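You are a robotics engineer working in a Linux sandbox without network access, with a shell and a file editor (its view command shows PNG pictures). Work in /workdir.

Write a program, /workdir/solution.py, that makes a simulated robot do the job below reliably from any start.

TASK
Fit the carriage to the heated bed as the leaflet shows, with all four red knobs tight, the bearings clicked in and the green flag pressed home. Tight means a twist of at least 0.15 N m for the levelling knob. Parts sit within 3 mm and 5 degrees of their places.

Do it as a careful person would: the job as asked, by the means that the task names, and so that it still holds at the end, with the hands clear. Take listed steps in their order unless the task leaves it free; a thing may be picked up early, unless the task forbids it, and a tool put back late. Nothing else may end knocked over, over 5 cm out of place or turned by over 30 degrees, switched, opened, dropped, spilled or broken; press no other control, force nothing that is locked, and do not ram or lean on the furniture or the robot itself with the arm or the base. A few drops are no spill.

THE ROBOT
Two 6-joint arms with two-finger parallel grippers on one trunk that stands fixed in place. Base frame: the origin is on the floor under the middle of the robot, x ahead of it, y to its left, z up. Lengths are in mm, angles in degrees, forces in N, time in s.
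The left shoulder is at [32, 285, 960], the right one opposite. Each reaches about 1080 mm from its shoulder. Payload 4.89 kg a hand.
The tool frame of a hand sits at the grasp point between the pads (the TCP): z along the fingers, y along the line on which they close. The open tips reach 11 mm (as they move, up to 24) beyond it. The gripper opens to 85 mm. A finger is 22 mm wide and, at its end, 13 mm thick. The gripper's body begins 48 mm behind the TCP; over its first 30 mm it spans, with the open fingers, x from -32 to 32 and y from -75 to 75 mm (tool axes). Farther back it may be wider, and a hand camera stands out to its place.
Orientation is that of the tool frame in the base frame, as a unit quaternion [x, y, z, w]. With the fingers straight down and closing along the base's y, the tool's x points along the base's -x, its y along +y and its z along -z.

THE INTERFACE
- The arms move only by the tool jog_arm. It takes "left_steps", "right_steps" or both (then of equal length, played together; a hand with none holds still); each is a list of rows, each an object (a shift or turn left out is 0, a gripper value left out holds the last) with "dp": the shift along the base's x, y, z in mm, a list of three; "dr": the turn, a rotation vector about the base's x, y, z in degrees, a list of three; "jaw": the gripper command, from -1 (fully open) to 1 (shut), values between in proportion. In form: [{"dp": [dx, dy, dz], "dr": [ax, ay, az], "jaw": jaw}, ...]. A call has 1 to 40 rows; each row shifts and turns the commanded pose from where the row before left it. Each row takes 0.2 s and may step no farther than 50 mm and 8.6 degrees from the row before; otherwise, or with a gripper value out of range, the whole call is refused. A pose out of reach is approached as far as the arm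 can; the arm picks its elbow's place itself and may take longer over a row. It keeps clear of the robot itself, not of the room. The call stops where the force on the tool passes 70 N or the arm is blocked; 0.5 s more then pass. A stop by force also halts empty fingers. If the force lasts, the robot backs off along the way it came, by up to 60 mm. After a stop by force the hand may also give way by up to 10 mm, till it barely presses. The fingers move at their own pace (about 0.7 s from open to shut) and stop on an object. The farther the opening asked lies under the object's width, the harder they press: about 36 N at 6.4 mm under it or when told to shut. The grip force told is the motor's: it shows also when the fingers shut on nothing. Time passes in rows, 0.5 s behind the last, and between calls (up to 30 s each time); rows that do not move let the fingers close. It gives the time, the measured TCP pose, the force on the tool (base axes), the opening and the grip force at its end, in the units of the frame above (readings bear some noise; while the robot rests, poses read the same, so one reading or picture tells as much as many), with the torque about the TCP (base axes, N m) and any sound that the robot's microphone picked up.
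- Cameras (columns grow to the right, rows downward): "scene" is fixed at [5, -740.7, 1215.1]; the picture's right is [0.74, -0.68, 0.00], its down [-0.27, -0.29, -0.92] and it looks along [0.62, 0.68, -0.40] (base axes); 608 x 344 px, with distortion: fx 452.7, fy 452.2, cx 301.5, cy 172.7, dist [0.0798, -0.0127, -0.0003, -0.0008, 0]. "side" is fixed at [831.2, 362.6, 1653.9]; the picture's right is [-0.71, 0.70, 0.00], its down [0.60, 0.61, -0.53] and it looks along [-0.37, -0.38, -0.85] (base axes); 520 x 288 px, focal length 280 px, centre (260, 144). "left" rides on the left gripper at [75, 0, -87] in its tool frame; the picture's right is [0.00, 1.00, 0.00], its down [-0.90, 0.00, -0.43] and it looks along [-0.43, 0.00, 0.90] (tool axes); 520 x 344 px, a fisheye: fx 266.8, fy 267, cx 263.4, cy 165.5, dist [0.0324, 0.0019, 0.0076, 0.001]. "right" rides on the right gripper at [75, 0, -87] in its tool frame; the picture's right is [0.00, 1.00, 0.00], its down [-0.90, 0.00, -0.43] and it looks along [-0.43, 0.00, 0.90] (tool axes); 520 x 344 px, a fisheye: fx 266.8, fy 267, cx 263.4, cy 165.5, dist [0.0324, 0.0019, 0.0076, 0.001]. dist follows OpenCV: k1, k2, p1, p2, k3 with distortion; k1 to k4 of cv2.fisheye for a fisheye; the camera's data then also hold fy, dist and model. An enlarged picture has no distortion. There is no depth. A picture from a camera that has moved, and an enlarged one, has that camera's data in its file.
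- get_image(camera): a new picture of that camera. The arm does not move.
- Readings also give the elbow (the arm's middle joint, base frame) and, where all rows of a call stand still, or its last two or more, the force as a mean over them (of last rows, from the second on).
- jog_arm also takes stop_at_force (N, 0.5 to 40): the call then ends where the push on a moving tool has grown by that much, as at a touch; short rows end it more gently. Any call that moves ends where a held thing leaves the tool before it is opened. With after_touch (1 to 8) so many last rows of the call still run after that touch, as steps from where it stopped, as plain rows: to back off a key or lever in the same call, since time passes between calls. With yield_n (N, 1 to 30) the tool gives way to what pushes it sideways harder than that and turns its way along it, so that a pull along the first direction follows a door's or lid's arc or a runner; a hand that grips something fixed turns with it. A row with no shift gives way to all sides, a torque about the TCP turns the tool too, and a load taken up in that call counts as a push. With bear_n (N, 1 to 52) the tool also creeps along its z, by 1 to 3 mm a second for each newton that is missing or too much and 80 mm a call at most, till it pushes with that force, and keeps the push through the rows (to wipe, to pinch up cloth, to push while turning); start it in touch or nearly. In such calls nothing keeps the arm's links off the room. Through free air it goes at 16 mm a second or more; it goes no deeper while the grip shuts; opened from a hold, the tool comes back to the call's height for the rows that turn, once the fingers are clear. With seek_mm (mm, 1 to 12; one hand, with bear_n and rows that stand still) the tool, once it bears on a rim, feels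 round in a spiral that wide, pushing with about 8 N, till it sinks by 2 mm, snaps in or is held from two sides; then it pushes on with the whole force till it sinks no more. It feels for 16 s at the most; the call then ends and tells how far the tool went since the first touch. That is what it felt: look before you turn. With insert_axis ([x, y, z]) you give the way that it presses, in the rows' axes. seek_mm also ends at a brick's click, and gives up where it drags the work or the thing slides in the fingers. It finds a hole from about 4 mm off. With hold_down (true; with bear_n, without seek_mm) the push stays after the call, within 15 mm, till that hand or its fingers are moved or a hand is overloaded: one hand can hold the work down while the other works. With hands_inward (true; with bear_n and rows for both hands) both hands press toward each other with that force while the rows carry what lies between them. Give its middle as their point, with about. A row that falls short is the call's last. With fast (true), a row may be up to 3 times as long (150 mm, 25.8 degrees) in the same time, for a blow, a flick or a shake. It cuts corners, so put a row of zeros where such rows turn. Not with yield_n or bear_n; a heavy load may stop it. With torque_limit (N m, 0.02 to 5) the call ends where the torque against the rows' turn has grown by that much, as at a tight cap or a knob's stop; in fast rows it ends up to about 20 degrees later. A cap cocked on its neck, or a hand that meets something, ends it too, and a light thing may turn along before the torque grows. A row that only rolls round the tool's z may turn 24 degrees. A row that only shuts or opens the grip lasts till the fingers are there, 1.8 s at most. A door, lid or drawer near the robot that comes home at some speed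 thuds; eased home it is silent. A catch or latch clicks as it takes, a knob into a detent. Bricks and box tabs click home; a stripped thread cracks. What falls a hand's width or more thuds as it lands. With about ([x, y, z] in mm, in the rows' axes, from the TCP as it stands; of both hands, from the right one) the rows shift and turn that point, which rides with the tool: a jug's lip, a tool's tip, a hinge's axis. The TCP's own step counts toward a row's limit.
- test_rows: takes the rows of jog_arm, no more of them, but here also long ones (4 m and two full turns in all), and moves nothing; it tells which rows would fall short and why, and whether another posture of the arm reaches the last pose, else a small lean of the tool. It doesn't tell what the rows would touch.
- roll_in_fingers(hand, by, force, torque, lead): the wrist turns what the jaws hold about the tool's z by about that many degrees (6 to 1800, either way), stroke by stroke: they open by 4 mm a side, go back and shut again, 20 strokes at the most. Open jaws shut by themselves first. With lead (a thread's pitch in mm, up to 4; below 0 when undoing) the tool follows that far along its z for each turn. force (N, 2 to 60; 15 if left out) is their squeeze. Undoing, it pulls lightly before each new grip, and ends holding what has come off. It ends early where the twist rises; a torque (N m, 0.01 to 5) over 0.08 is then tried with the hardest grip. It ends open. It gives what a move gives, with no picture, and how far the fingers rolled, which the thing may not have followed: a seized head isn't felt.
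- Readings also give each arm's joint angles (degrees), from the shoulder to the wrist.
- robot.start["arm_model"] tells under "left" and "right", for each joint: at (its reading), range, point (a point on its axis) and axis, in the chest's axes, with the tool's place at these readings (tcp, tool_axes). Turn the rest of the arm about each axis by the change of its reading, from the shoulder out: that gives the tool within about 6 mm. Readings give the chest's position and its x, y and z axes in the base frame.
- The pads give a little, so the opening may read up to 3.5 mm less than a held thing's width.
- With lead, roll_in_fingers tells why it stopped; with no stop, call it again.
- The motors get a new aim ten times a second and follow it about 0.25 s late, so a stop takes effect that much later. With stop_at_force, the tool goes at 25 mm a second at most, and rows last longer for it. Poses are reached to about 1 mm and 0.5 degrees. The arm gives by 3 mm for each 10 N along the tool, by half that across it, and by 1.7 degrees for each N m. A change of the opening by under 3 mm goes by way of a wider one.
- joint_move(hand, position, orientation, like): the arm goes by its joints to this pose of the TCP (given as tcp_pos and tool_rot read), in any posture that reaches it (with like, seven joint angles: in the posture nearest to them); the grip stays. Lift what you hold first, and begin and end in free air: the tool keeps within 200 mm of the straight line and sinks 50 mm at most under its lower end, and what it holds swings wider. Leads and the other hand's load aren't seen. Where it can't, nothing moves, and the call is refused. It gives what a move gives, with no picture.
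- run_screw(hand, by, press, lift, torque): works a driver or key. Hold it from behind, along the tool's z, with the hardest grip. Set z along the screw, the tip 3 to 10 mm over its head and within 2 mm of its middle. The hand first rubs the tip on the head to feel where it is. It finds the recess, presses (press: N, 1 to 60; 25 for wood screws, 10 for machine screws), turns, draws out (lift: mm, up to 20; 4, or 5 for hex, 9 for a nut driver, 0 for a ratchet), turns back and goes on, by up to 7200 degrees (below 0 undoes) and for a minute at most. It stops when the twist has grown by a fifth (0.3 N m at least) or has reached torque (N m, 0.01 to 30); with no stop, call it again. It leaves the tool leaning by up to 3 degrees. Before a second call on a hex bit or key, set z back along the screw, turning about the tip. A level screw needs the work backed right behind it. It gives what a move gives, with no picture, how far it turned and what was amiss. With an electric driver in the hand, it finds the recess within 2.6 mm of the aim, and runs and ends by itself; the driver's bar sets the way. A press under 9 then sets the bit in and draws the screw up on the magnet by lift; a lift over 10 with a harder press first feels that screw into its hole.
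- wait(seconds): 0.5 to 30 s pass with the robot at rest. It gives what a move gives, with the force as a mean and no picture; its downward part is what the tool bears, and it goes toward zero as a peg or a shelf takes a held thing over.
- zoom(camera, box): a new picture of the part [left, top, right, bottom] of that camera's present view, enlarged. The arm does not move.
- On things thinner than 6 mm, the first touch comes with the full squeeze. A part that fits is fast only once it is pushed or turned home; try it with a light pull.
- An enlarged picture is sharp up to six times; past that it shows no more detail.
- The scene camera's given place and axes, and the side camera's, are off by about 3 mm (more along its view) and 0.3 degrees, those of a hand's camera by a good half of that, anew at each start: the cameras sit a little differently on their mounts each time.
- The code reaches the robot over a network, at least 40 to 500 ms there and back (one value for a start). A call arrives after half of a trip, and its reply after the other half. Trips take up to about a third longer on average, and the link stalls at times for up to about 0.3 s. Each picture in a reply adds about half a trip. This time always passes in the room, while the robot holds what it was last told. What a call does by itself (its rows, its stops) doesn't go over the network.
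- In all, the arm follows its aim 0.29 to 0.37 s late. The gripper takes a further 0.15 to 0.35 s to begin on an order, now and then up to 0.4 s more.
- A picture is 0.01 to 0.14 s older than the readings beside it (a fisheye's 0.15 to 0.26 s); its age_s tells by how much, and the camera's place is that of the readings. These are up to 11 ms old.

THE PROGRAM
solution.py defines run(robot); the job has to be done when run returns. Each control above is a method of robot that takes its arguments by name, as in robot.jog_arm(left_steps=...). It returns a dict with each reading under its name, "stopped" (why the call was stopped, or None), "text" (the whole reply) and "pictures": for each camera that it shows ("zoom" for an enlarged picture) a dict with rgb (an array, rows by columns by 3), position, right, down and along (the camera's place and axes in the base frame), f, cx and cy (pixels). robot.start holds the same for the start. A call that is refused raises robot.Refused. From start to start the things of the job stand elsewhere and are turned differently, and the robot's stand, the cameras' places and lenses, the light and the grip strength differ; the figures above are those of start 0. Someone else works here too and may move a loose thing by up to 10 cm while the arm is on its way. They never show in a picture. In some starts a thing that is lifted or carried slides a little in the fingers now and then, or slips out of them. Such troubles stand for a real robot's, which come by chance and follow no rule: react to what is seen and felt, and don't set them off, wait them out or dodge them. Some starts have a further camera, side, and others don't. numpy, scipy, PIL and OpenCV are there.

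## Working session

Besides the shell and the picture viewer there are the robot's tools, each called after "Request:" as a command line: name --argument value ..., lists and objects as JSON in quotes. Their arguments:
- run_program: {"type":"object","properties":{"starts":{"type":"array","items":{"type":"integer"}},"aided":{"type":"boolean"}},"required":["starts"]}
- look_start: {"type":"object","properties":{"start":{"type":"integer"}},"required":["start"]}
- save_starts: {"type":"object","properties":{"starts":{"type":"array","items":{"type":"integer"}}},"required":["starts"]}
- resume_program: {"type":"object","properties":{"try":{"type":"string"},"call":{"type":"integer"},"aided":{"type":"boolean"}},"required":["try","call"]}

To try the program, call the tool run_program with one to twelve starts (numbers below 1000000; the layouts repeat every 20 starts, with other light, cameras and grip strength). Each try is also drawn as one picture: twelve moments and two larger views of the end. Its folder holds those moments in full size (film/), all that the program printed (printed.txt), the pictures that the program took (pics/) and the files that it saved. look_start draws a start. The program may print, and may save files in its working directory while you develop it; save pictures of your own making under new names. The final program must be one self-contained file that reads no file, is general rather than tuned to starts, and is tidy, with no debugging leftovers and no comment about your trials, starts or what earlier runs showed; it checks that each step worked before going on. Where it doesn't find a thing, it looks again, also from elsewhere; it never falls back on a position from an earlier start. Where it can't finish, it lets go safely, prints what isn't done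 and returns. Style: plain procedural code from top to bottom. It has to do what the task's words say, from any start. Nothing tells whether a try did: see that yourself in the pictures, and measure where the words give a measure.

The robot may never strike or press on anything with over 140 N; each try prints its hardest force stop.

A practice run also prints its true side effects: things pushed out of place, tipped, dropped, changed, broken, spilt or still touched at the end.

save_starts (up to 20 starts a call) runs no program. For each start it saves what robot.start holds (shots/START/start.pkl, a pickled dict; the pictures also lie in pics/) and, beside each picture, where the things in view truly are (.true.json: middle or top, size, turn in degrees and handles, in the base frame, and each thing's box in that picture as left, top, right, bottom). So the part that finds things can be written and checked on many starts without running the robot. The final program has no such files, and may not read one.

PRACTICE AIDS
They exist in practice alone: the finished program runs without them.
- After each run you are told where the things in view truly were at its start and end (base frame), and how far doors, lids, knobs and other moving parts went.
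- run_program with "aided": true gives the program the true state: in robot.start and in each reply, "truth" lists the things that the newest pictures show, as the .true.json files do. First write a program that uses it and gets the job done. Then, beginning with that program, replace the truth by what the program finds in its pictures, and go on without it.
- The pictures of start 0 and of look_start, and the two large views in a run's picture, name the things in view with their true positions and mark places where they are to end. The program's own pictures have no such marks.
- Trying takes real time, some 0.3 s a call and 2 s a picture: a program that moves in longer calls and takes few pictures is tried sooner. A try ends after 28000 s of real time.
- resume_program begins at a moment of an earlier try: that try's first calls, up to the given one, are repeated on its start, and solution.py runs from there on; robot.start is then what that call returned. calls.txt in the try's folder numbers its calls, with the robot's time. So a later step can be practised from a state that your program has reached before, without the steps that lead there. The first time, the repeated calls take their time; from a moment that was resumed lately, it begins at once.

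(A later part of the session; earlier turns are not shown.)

Request:
run_program --starts '[80,83,84,87]'

```text
start 80: the program ran to its end; ended at 2183 s after 984 calls; force stops 0; side effects: none; picture: runs/020_start80/film.png
truly, at the start (base frame, mm): strain relief middle [566.0, 245.0, 748.0], turned -90.0 degrees; short spacer middle [669.0, -126.0, 747.0], turned -117.0 degrees; long spacer middle [332.0, -199.0, 749.0], turned 62.0 degrees; long spacer middle [422.0, -113.0, 749.0], turned 120.0 degrees; long spacer middle [477.0, -297.0, 749.0], turned 11.0 degrees; bed carriage middle [435.0, 270.0, 751.0], turned 175.0 degrees; linear bearing middle [688.0, 282.0, 747.0], turned -78.0 degrees; linear bearing middle [613.0, -110.0, 747.0], turned 106.0 degrees; linear bearing middle [671.0, -15.0, 747.0], turned -84.0 degrees; levelling knob middle [383.0, -188.0, 745.0], turned 18.0 degrees; levelling knob middle [402.0, -267.0, 745.0], turned 31.0 degrees; levelling knob middle [491.0, -191.0, 745.0], turned 167.0 degrees; levelling knob middle [598.0, -298.0, 745.0], turned -42.0 degrees; end stop flag middle [624.0, 83.0, 766.0], turned -165.0 degrees; bearing rest middle [620.0, 125.0, 749.0], turned -90.0 degrees; bed leaflet middle [828.0, 2.0, 873.0], turned -81.0 degrees
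truly, at the end (base frame, mm): strain relief middle [523.0, 89.0, 754.0], turned -90.0 degrees; short spacer middle [522.0, 98.0, 757.0], turned 154.0 degrees; long spacer middle [367.0, -58.0, 755.0], turned 81.0 degrees; long spacer middle [522.0, -58.0, 755.0], turned 66.0 degrees; long spacer middle [367.0, 98.0, 755.0], turned 122.0 degrees; bed carriage middle [445.0, 20.0, 775.0], turned -90.0 degrees; linear bearing middle [411.0, 20.0, 778.0], turned -90.0 degrees; linear bearing middle [479.0, -12.0, 778.0], turned 90.0 degrees; linear bearing middle [479.0, 52.0, 777.0], turned -89.0 degrees; levelling knob middle [367.0, -58.0, 773.0], turned 5.0 degrees; levelling knob middle [523.0, -58.0, 773.0], turned 0.0 degrees; levelling knob middle [522.0, 98.0, 773.0], turned 128.0 degrees; levelling knob middle [366.0, 98.0, 773.0], turned -42.0 degrees; end stop flag middle [422.0, 94.0, 773.0], turned -133.0 degrees; double gear middle [375.0, 530.0, 749.0], turned -59.0 degrees; gear train base middle [410.0, 730.0, 779.0], turned -90.0 degrees
Not done: the flag could not be fitted. Still to be fitted: flag.

start 83: the program ran to its end; ended at 2784 s after 1089 calls; force stops 0; side effects: none; picture: runs/020_start83/film.png
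truly, at the start (base frame, mm): strain relief middle [558.0, -140.0, 748.0], turned -177.0 degrees; short spacer middle [492.0, -155.0, 747.0], turned 6.0 degrees; long spacer middle [282.0, -337.0, 749.0], turned 69.0 degrees; long spacer middle [413.0, -366.0, 749.0], turned -167.0 degrees; long spacer middle [533.0, -218.0, 749.0], turned -29.0 degrees; bed carriage middle [325.0, 197.0, 751.0], turned -98.0 degrees; linear bearing middle [475.0, 15.0, 747.0], turned 105.0 degrees; linear bearing middle [585.0, 146.0, 747.0], turned 21.0 degrees; linear bearing middle [407.0, -242.0, 747.0], turned 83.0 degrees; levelling knob middle [252.0, -213.0, 745.0], turned -100.0 degrees; levelling knob middle [318.0, -180.0, 745.0], turned -96.0 degrees; levelling knob middle [527.0, -320.0, 745.0], turned 64.0 degrees; levelling knob middle [433.0, -314.0, 745.0], turned 23.0 degrees; end stop flag middle [598.0, 199.0, 758.0], turned -105.0 degrees; bed leaflet middle [705.0, -138.0, 873.0], turned -92.0 degrees; bearing rest middle [520.0, 75.0, 749.0], turned -90.0 degrees
truly, at the end (base frame, mm): strain relief middle [424.0, 39.0, 754.0], turned -90.0 degrees; short spacer middle [423.0, 48.0, 757.0], turned 90.0 degrees; long spacer middle [266.0, -108.0, 755.0], turned 94.0 degrees; long spacer middle [267.0, 48.0, 755.0], turned 177.0 degrees; long spacer middle [422.0, -108.0, 755.0], turned -84.0 degrees; bed carriage middle [344.0, -30.0, 775.0], turned -90.0 degrees; linear bearing middle [378.0, -62.0, 778.0], turned 90.0 degrees; linear bearing middle [489.0, 228.0, 747.0], turned 52.0 degrees; linear bearing middle [378.0, 2.0, 777.0], turned 90.0 degrees; levelling knob middle [266.0, -108.0, 773.0], turned -163.0 degrees; levelling knob middle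 [422.0, 48.0, 773.0], turned -126.0 degrees; levelling knob middle [266.0, 48.0, 773.0], turned 41.0 degrees; levelling knob middle [422.0, -108.0, 773.0], turned -3.0 degrees; end stop flag middle [598.0, 199.0, 758.0], turned -105.0 degrees; bridge pillar middle [438.0, 590.0, 764.0], turned 90.0 degrees; gear train base middle [310.0, 680.0, 779.0], turned -90.0 degrees
Not done: the bearing could not be fitted. Still to be fitted: bearing, flag.

start 84: the program ran to its end; ended at 534 s after 222 calls; force stops 0; side effects: none; picture: runs/020_start84/film.png
truly, at the start (base frame, mm): strain relief middle [506.0, -115.0, 748.0], turned 11.0 degrees; short spacer middle [427.0, -254.0, 747.0], turned 150.0 degrees; long spacer middle [232.0, -329.0, 749.0], turned 45.0 degrees; long spacer middle [439.0, -180.0, 749.0], turned -148.0 degrees; long spacer middle [224.0, -371.0, 749.0], turned 69.0 degrees; bed carriage middle [351.0, 228.0, 751.0], turned 20.0 degrees; linear bearing middle [656.0, 208.0, 747.0], turned 142.0 degrees; linear bearing middle [472.0, 70.0, 747.0], turned 86.0 degrees; linear bearing middle [456.0, -21.0, 747.0], turned -80.0 degrees; levelling knob middle [253.0, -232.0, 745.0], turned -1.0 degrees; levelling knob middle [503.0, -183.0, 745.0], turned -107.0 degrees; levelling knob middle [342.0, -253.0, 745.0], turned -74.0 degrees; levelling knob middle [324.0, -336.0, 745.0], turned 44.0 degrees; end stop flag middle [550.0, -251.0, 758.0], turned 67.0 degrees; bearing rest middle [534.0, 87.0, 749.0], turned -89.0 degrees; bed leaflet middle [711.0, -137.0, 873.0], turned -101.0 degrees
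truly, at the end (base frame, mm): strain relief middle [424.0, 39.0, 754.0], turned -91.0 degrees; short spacer middle [423.0, 47.0, 757.0], turned -111.0 degrees; long spacer middle [266.0, -108.0, 755.0], turned 41.0 degrees; long spacer middle [423.0, -109.0, 755.0], turned -130.0 degrees; long spacer middle [224.0, -371.0, 749.0], turned 69.0 degrees; bed carriage middle [351.0, 228.0, 751.0], turned 20.0 degrees; linear bearing middle [656.0, 208.0, 747.0], turned 142.0 degrees; linear bearing middle [472.0, 70.0, 747.0], turned 86.0 degrees; linear bearing middle [458.0, -21.0, 748.0], turned -80.0 degrees; levelling knob middle [253.0, -232.0, 745.0], turned -1.0 degrees; levelling knob middle [503.0, -183.0, 745.0], turned -107.0 degrees; levelling knob middle [342.0, -253.0, 745.0], turned -74.0 degrees; levelling knob middle [324.0, -336.0, 745.0], turned 44.0 degrees; end stop flag middle [550.0, -251.0, 758.0], turned 67.0 degrees; bridge pillar middle [438.0, 630.0, 764.0], turned 90.0 degrees; bridge pillar middle [438.0, 590.0, 764.0], turned 90.0 degrees
Not done: the long spacer could not be fitted. Still to be fitted: long spacer, carriage, knob, knob, knob, knob, bearing, bearing, bearing, flag.

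start 87: the program ran to its end; ended at 1941 s after 955 calls; force stops 0; side effects: none; picture: runs/020_start87/film.png
truly, at the start (base frame, mm): strain relief middle [672.0, -218.0, 748.0], turned 7.0 degrees; short spacer middle [478.0, -228.0, 747.0], turned -123.0 degrees; long spacer middle [488.0, -66.0, 749.0], turned -11.0 degrees; long spacer middle [517.0, -132.0, 749.0], turned 93.0 degrees; long spacer middle [582.0, -50.0, 749.0], turned 69.0 degrees; bed carriage middle [424.0, 328.0, 751.0], turned 45.0 degrees; linear bearing middle [666.0, 260.0, 747.0], turned 125.0 degrees; linear bearing middle [584.0, 270.0, 747.0], turned 107.0 degrees; linear bearing middle [579.0, 159.0, 750.0], turned 140.0 degrees; levelling knob middle [458.0, -132.0, 745.0], turned -45.0 degrees; levelling knob middle [355.0, -192.0, 745.0], turned 139.0 degrees; levelling knob middle [672.0, -162.0, 745.0], turned -108.0 degrees; levelling knob middle [655.0, -12.0, 745.0], turned -91.0 degrees; end stop flag middle [632.0, 163.0, 764.0], turned -172.0 degrees; bearing rest middle [620.0, 175.0, 749.0], turned -90.0 degrees; heated bed middle [445.0, 70.0, 761.0], turned -90.0 degrees
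truly, at the end (base frame, mm): strain relief middle [524.0, 138.0, 754.0], turned -90.0 degrees; short spacer middle [522.0, 147.0, 757.0], turned 19.0 degrees; long spacer middle [523.0, -9.0, 755.0], turned 87.0 degrees; long spacer middle [366.0, 148.0, 755.0], turned 20.0 degrees; long spacer middle [367.0, -9.0, 755.0], turned 77.0 degrees; bed carriage middle [445.0, 70.0, 775.0], turned -90.0 degrees; linear bearing middle [666.0, 260.0, 747.0], turned 125.0 degrees; linear bearing middle [411.0, 70.0, 778.0], turned 90.0 degrees; linear bearing middle [479.0, 102.0, 777.0], turned 91.0 degrees; levelling knob middle [522.0, 148.0, 773.0], turned 136.0 degrees; levelling knob middle [522.0, -8.0, 773.0], turned 121.0 degrees; levelling knob middle [366.0, 148.0, 773.0], turned -165.0 degrees; levelling knob middle [366.0, -8.0, 773.0], turned -172.0 degrees; end stop flag middle [423.0, 120.0, 787.0], turned 90.0 degrees; double gear middle [375.0, 580.0, 749.0], turned -59.0 degrees; gear spacer middle [355.0, 505.0, 753.0], turned 90.0 degrees
All parts are fitted.
```

```bash
cd /workdir; ls; ls dev runs | head -100; wc -l dev/p*.py solution.py
```

```text
dev
pics
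runs
shots
solution.py
start0
dev:
__pycache__
c0.npy
c1.npy
dbg.py
ed.py
lay.py
lib0.py
m_locate.py
m_reach.py
m_survey.py
mdl.py
meas.py
mk.sh
mont.py
p1_geom.py
p2_fit.py
p3_robot.py
p4_find.py
p5_move.py
p6_grasp.py
p7_fit.py
show.py
st1.pkl
sum.py
t1.pkl
t2.pkl
tail.py
x1.py
x1h.py
x2.py
x3.py

runs:
002_start0
003_start0
004_start0
005_start0
006_start0
007_start0
008_start0
009_start1
009_start13
009_start14
009_start15
009_start17
009_start18
009_start19
009_start4
009_start5
009_start6
009_start7
009_start8
010_start0
011_start0
012_start0
013_start20
013_start21
014_start22
014_start23
014_start24
014_start25
014_start26
014_start27
014_start28
014_start29
014_start30
014_start31
014_start32
014_start33
015_start34
015_start35
015_start36
015_start37
015_start38
015_start39
016_start40
016_start41
016_start47
017_start60
017_start61
017_start62
017_start63
017_start64
017_start65
017_start66
017_start67
017_start68
017_start69
018_start64
019_start64
020_start80
020_start83
020_start84
020_start87
   184 dev/p1_geom.py
   162 dev/p2_fit.py
   211 dev/p3_robot.py
   128 dev/p4_find.py
   254 dev/p5_move.py
   191 dev/p6_grasp.py
   256 dev/p7_fit.py
  1437 solution.py
  2823 total
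```

```bash
cd /workdir; cat dev/p1_geom.py dev/p2_fit.py
```

```text
"""Fit the carriage to the heated bed, in the order of the leaflet.

Every part has a small edge model. The models are fitted to enlarged pictures of the hand cameras:
on the bench before a grasp, in the fingers before a fit, and on the bed after it.
Lengths are in mm, angles in degrees, forces in N. Poses are 4 x 4 matrices.
"""
import functools
import itertools
import math

import cv2
import numpy as np
from numpy.linalg import inv, norm
from scipy.spatial.transform import Rotation


# ---------------------------------------------------------------- poses

def frame(at=(0, 0, 0), turn=(0, 0, 0)):
    pose = np.eye(4)
    pose[:3, :3] = cv2.Rodrigues(np.radians(np.array(turn, float)))[0]
    pose[:3, 3] = at
    return pose


def upright(x, y, z, yaw=0.0):
    return frame((x, y, z), (0, 0, yaw))


def place(pose, points):
    return np.asarray(points, float) @ pose[:3, :3].T + pose[:3, 3]


def shifted(pose, by):
    return frame(by) @ pose


def nudged(pose, step, axes):
    """The pose shifted by step[:3] and turned by step[3:] about its own origin, both along the given axes."""
    out = frame(turn=axes @ step[3:]) @ pose
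    out[:3, 3] = pose[:3, 3] + axes @ step[:3]
    return out


def turn_between(a, b):
    return np.degrees(Rotation.from_matrix(b[:3, :3] @ a[:3, :3].T).as_rotvec())


def first(pair):
    return pair[0]


def wrap(angle):
    return (angle + 180) % 360 - 180


def heading(vector):
    return math.degrees(math.atan2(vector[1], vector[0]))


# ---------------------------------------------------------------- models of the things
# An edge sample is a point and a direction. A solid is a list of planes that bound it.

def line(a, b, gap):
    a, b = np.array(a, float), np.array(b, float)
    count = max(2, round(norm(b - a) / gap))
    points = a + np.outer((np.arange(count) + 0.5) / count, b - a)
    return np.c_[points, np.tile((b - a) / norm(b - a), (count, 1))]


def outline(xs, ys, z, gap):
    corners = [(xs[0], ys[0], z), (xs[1], ys[0], z), (xs[1], ys[1], z), (xs[0], ys[1], z)]
    return np.vstack([line(corners[i - 1], corners[i], gap) for i in range(4)])


def ring(x, y, z, radius, count=16):
    a = np.linspace(0, 2 * np.pi, count, endpoint=False)
    return np.c_[x + radius * np.cos(a), y + radius * np.sin(a), z + 0 * a, -np.sin(a), np.cos(a), 0 * a]


def model(edges=(), planes=(), bounds=(), drums=()):
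    """Edge samples, at most one solid (filled up to 14 planes), two points that bound it, and its cylinders."""
    return {"edges": np.vstack([np.zeros((0, 6)), *edges]), "solids": np.resize(np.array(planes, float), (min(1, len(planes)), 14, 4)),
            "bounds": np.array(bounds, float).reshape(-1, 3), "drums": list(drums)}


def marks(*edges):
    return model(edges)


def box(xs, ys, zs, gap=None):
    """A box; without a gap between edge samples it only hides and obstructs."""
    xs, ys = sorted(xs), sorted(ys)
    edges = []
    if gap:
        edges += [outline(xs, ys, z, gap) for z in zs]
        edges += [line((x, y, zs[0]), (x, y, zs[1]), gap) for x in xs for y in ys if zs[1] - zs[0] > gap]
    planes = np.c_[np.vstack([np.eye(3), -np.eye(3)]), [xs[1], ys[1], zs[1], -xs[0], -ys[0], -zs[0]]]
    return model(edges, planes, list(zip(xs, ys, zs)))


def drum(x, y, zs, radius, count=0):
    """A cylinder along z, with so many edge samples on each rim."""
    a = np.arange(12) * np.pi / 6
    sides = np.c_[np.cos(a), np.sin(a), 0 * a, 0.965 * radius + x * np.cos(a) + y * np.sin(a)]
    planes = np.vstack([sides, (0, 0, 1, zs[1]), (0, 0, -1, -zs[0])])
    bounds = [(x - radius, y - radius, zs[0]), (x + radius, y + radius, zs[1])]
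    return model([ring(x, y, z, radius, count) for z in zs], planes, bounds, [(x, y, zs, radius)] if count else [])


def joined(*shapes):
    whole = {key: np.vstack([shape[key] for shape in shapes]) for key in ("edges", "solids", "bounds")}
    return {**whole, "drums": [d for shape in shapes for d in shape["drums"]],
            "bounds": np.array([whole["bounds"].min(0), whole["bounds"].max(0)])}


def cradle(x, y, z, gap):
    """The four claws and two end walls that hold a bearing."""
    claws = [box((x + 14 * a, x + 26 * a), (y + 7.85 * b, y + 10.9 * b), (z, z + 11.6), gap)
             for a in SIGNS for b in SIGNS]
    walls = [box((x + 23 * a, x + 26 * a), (y - 8, y + 8), (z, z + 6)) for a in SIGNS]
    return joined(*claws, *walls)


def spacer(height):
    ends = [ring(0, 0, z, 2.7, 12) for z in (0, height)]
    return joined(drum(0, 0, (-height / 2, height / 2), 8, 32), marks(*[e - (0, 0, height / 2, 0, 0, 0) for e in ends]))


def knob_rim(z, radius):
    """The rim of a knob has 14 lobes."""
    corners = [(r * math.cos(a), r * math.sin(a), z) for k in range(14)
               for r, share in ((radius - 1.8, 0), (radius, 0.33), (radius, 0.67))
               for a in [2 * math.pi * (k + share) / 14]]
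    return np.vstack([line(corners[i - 1], corners[i], 9) for i in range(len(corners))])


def leaflet():
    """An A3 sheet with printed frames that leans back on a prop. Its origin is the middle of its foot."""
    sheet = frame(turn=(63.5, 0, 0))
    edges = np.vstack([outline((-210, 210), (3, 297), 0, 6), outline((-199, 199), (11, 102), 0, 6), line((0, 11, 0), (0, 190, 0), 4)])
    edges = edges[edges[:, 1] < 190]
    planes = [(*sheet[:3, 2], 0), (0, 0.975, 0.222, 190), (1, 0, 0, 210), (-1, 0, 0, 210), (0, 0, 1, 266), (0, 0, -1, 0)]
    return model([np.c_[place(sheet, edges[:, :3]), place(sheet, edges[:, 3:])]], planes, [(-210, 0, 0), (210, 195, 266)])


SIGNS = (-1, 1)
STUDS = [(-78, 78), (78, 78), (78, -78), (-78, -78)]
CRADLES = [(32, 34), (-32, 34), (0, -34)]
SOCKET = (-50, -22)
STUD_TOP = 42

SHAPES = {
    "bed": joined(
        box((-100, 100), (-100, 100), (0, 6)),
        marks(*[line((-70, 99.8 * a, 6), (70, 99.8 * a, 6), 6) for a in SIGNS],
              *[line((99.8 * a, -70, 6), (99.8 * a, 70, 6), 6) for a in SIGNS],
              outline((-93, -44.8), (62.85, 98.5), 6, 2), outline((-90.57, -47.23), (65.28, 96.07), 6, 2)),
        *[drum(x, y, (6, STUD_TOP), 2) for x, y in STUDS], drum(-57, 73, (6, 13.5), 2),
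        *[box((72.1 * a, 112.4 * a), (100.8 * b, 112.4 * b), (0, 6)) for a in SIGNS for b in SIGNS],
        *[box((100.8 * a, 112.4 * a), (72.1 * b, 100.8 * b), (0, 6)) for a in SIGNS for b in SIGNS]),
    "strain relief": joined(
        box((-21, 21), (-13, 13), (0, 4), 2), box((3, 6), (-1, 13), (4, 16), 2), box((18, 21), (-1, 13), (4, 16), 2),
        marks(ring(-9, -1, 4, 2.45), ring(12, -6, 4, 2.45))),
    "short spacer": spacer(14),
    "long spacer": spacer(18),
    "carriage": joined(
        box((-65.8, 65.8), (-49.8, 49.8), (0, 4), 8), *[box((65.8 * a, 89.7 * a), (-88.6, 88.6), (0, 4), 8) for a in SIGNS],
        box((-17.9, 17.9), (-6.9, 6.9), (4, 21.8), 4), box((-55.2, -44.8), (-31.2, -12.8), (4, 13), 3),
        *[cradle(x, y, 4, 6) for x, y in CRADLES], *[box((x - 26, x + 26), (y - 10.9, y + 10.9), (4, 4.6)) for x, y in CRADLES],
        *[drum(24 * a, 0, (4, 7), 3.5) for a in SIGNS],
        marks(*[ring(x, y, 4, 2.6, 12) for x, y in STUDS],
              *[line((x - 14, y + 10.9 * b, 4.6), (x + 14, y + 10.9 * b, 4.6), 4) for x, y in CRADLES for b in SIGNS])),
    "knob": joined(drum(0, 0, (-5.5, 5.5), 18.5),
                   marks(knob_rim(5.5, 19.55), knob_rim(-5, 20), *[ring(0, 0, 5.5 * a, 2.25, 12) for a in SIGNS])),
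    "bearing": joined(drum(0, 0, (-22, 22), 7.5, 28),
                      marks(*[ring(0, 0, z * a, radius, 28) for a in SIGNS for z, radius in ((17.5, 7.5), (22.5, 6.3))])),
    "flag": joined(box((-2, 2), (-6, 6), (0, 9), 1.5), box((-5, 5), (-9, 9), (9, 22.5), 1.5), box((-1, 1), (-9, 9), (22.5, 36), 1.5)),
    "rest": joined(box((-145, 145), (-22, 22), (0, 6), 6), *[cradle(x, 0, 6, 6) for x in (-104, -28, 48)],
                   box((114.5, 125.5), (-9.5, 9.5), (6, 15), 4)),
    "leaflet": leaflet(),
    "next workplace": box((-1200, -450), (200, 500), (0, 266)),
    "bench": box((-2000, 2000), (-2000, 2000), (-100, 0)),
}


# ---------------------------------------------------------------- fitting models to pictures

def project(picture, points):
    local = (points - picture["pose"][:3, 3]) @ picture["pose"][:3, :3]
    return picture["centre"] + picture["f"] * local[..., :2] / np.maximum(local[..., 2:], 1e-3)


def on_level(picture, pixels, z):
    """Where the rays of these pixels meet the level plane at height z."""
    flat = (np.asarray(pixels, float) - picture["centre"]) / picture["f"]
    rays = np.concatenate([flat, np.ones_like(flat[..., :1])], -1) @ picture["pose"][:3, :3].T
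    eye = picture["pose"][:3, 3]
    return eye + rays * (z - eye[2]) / rays[..., 2:]


def sample(image, pixels):
    pixels = pixels.astype(np.float32)
    return cv2.remap(image, pixels[..., 0], pixels[..., 1], cv2.INTER_LINEAR, borderMode=cv2.BORDER_REPLICATE)


def in_view(picture, pixels, border=4):
    return ((pixels > border) & (pixels < np.array(picture["rgb"].shape[1::-1]) - 1 - border)).all(-1)


def hidden(points, eye, shape, pose):
    """Which of the points the shape hides from the eye."""
    back, planes = inv(pose), shape["solids"].transpose(1, 0, 2).astype(np.float32)
    outside = planes[..., :3] @ place(back, points).T.astype(np.float32) - planes[..., 3:] + 0.08
    rate = planes[..., :3] @ place(back, eye)[:, None].astype(np.float32) - planes[..., 3:] + 0.08 - outside
    share = -outside / np.where(rate == 0, 1e-9, rate)
    return (np.where(rate < 0, share, 0).max(0, initial=0) < np.where(rate > 0, share, 1).min(0, initial=1)).any(0)


def seen_edges(shape, pose, picture, others=(), most=1000):
    """The model's edge samples that the picture can show; others are (shape, pose) pairs that may hide them."""
    eye = picture["pose"][:3, 3]
    own_eye = place(inv(pose), eye)
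    edges = [shape["edges"]]
    for x, y, zs, radius in shape["drums"]:
        towards = math.atan2(own_eye[1] - y, own_eye[0] - x)
        spread = math.acos(min(1, radius / max(1e-6, math.hypot(own_eye[0] - x, own_eye[1] - y))))
        for a in (towards - spread, towards + spread):
            foot = (x + radius * math.cos(a), y + radius * math.sin(a))
            edges.append(line((*foot, zs[0]), (*foot, zs[1]), 1.5))
    edges = np.vstack(edges)
    edges = edges[np.linspace(0, len(edges) - 1, min(most, len(edges))).astype(int)]
    points = place(pose, edges[:, :3])
    rays = edges[:, :3] - own_eye
    keep = in_view(picture, project(picture, points)) & (abs((rays * edges[:, 3:]).sum(1)) < 0.98 * norm(rays, axis=1))
    for other in [(shape, pose), picture["hand"], *others]:
        keep[keep] = ~hidden(points[keep], eye, *other)
    return edges[keep]


def edge_pixels(picture, pose, edges):
    """Pixel and unit normal of each edge sample."""
    pixels = project(picture, place(pose, edges[:, :3]))
    along = project(picture, place(pose, edges[:, :3] + 0.2 * edges[:, 3:])) - pixels
    along /= norm(along, axis=1, keepdims=True) + 1e-9
    return pixels, along[:, ::-1] * (-1, 1)


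def pixels_per_mm(picture, point):
    return picture["f"] / max(20.0, (point - picture["pose"][:3, 3]) @ picture["pose"][:3, 2])


def match_edges(picture, pose, edges, reach):
    """For each sample the picture's best edge within reach (pixels) along its normal, and whether there is one."""
    pixels, normals = edge_pixels(picture, pose, edges)
    steps = np.arange(-math.ceil(reach) - 1, math.ceil(reach) + 1.01, 0.5)
    across = pixels[:, None] + steps[:, None] * normals[:, None]
    profile = sum(sample(picture["tone"], across + k * normals[:, None, ::-1] * (1, -1)) for k in (-2, 0, 2)) / 3
    slope = norm(profile[:, 2:] - profile[:, :-2], axis=2)
    inner = slope[:, 1:-1]
    peaks = inner * (inner >= slope[:, 2:]) * (inner > slope[:, :-2])
    best = (np.sqrt(peaks) * np.exp(-0.5 * (steps[2:-2] / (0.8 * reach)) ** 2)).argmax(1)
    before, top, after = (slope[np.arange(len(edges)), best + k] for k in range(3))
    offset = steps[best + 2] + 0.25 * (before - after) / np.minimum(before - 2 * top + after, -1e-6)
    return pixels + offset[:, None] * normals, normals, peaks[np.arange(len(edges)), best] > 0.03


def robust_step(errors, give, drawn, width):
    """Solve for the unknowns of errors(unknowns), each held by a prior of spread give that is already drawn by so much."""
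    count = len(give)
    start = errors(np.zeros(count))
    slopes = np.stack([(errors(0.01 * unit) - start) / 0.01 for unit in np.eye(count)], 1)
    step = np.zeros(count)
    for _ in range(6):
        weights = 4 / (1 + ((start + slopes @ step) / width) ** 2) ** 2
        step = np.linalg.solve(slopes.T @ (weights[:, None] * slopes) + np.diag(1 / give ** 2),
                               -slopes.T @ (weights * start) - drawn / give ** 2)
    return step


def fit(shape, pose, pictures, give, axes=np.eye(3), others=(), reaches=(1.5, 0.8, 0.5, 0.4)):
    """Refine a pose; give tells how freely it may shift and turn along the axes. Also returns the share of edges found."""
    give = np.array(give, float)
    drawn = np.zeros(6)
    for reach in reaches:
        found, total = [], 0
        for picture in pictures:
            edges = seen_edges(shape, pose, picture, others)
            total += len(edges)
            if len(edges):
                scale = pixels_per_mm(picture, place(pose, edges[:, :3].mean(0)))
                unit = max(scale, 4.0)
                pixels, normals, good = match_edges(picture, pose, edges, reach * unit)
                found.append((picture, edges[good, :3], pixels[good], normals[good] / unit))
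        if sum(len(item[1]) for item in found) < 12:
            return pose, 0.0

        def errors(step):
            moved = nudged(pose, step, axes)
            return np.concatenate([((project(p, place(moved, points)) - pixels) * normals).sum(1)
                                   for p, points, pixels, normals in found])

        step = robust_step(errors, give, drawn, reach / 2)
        share = (abs(errors(step)) < 0.3).sum() / total
        pose, drawn = nudged(pose, step, axes), drawn + step
    return pose, share


def edge_maps(picture, shrink, widen):
    """How clearly an edge with each of 12 normals passes near each pixel of the shrunken picture."""
    if (shrink, widen) not in picture["maps"]:
        tone = cv2.resize(picture["tone"], None, fx=1 / shrink, fy=1 / shrink, interpolation=cv2.INTER_AREA)
        gx, gy = (cv2.Sobel(tone, cv2.CV_32F, *order, scale=0.125) for order in ((1, 0), (0, 1)))
        slopes = [norm(gx * math.cos(a) + gy * math.sin(a), axis=2) for a in np.arange(12) * np.pi / 12]
        clear = [cv2.dilate(np.maximum(slopes[k] - 1.5 * slopes[k - 6], 0), np.ones((widen, widen))) for k in range(12)]
        picture["maps"][shrink, widen] = np.pad(np.stack([c / (c + 0.05) for c in clear]), ((0, 0), (1, 1), (1, 1)))
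    return picture["maps"][shrink, widen]


def edge_scores(shape, pose, picture, shifts, grain, others):
    """How clearly the picture shows the shape's edges at the pose, for each of the shifts."""
    edges = seen_edges(shape, pose, picture, others, 120)
    if len(edges) < 12:
        return np.zeros(len(shifts))
    scale = pixels_per_mm(picture, pose[:3, 3])
    shrink = max(1, round(0.6 * scale))
    maps = edge_maps(picture, shrink, 1 + 2 * int(grain * scale / shrink / 2))
    normals = edge_pixels(picture, pose, edges)[1]
    layer = np.rint(np.arctan2(normals[:, 1], normals[:, 0]) * 12 / np.pi).astype(np.int32) % 12
    local = place(inv(picture["pose"]) @ pose, edges[:, :3]).astype(np.float32)
    shifts = (shifts @ picture["pose"][:3, :3]).astype(np.float32)
    zoom = np.float32(picture["f"] / shrink) / np.maximum(local[:, 2] + shifts[:, 2:], 1)
    column, row = (((local[:, k] + shifts[:, k:k + 1]) * zoom + np.float32((picture["centre"][k] + 0.5) / shrink + 1))
                   .clip(0, maps.shape[2 - k] - 1).astype(np.int32) for k in (0, 1))
    return maps.take((layer * maps.shape[1] + row) * maps.shape[2] + column).mean(1)


def search(shape, poses, pictures, radii, grain=0.7, axes=np.eye(3), others=()):
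    """Try the poses, each shifted by up to radii along the axes. Returns (score, pose) pairs, the best first."""
    steps = [grain * np.arange(-int(radius / grain), int(radius / grain) + 1) for radius in radii]
    shifts = np.stack(np.meshgrid(*steps), -1).reshape(-1, 3) @ axes.T
    results = []
    for pose in poses:
        scores = np.mean([edge_scores(shape, pose, picture, shifts, grain, others) for picture in pictures], 0)
        results.append((float(scores.max()), shifted(pose, shifts[scores.argmax()]) if scores.any() else pose))
    return sorted(results, key=lambda result: -result[0])
```

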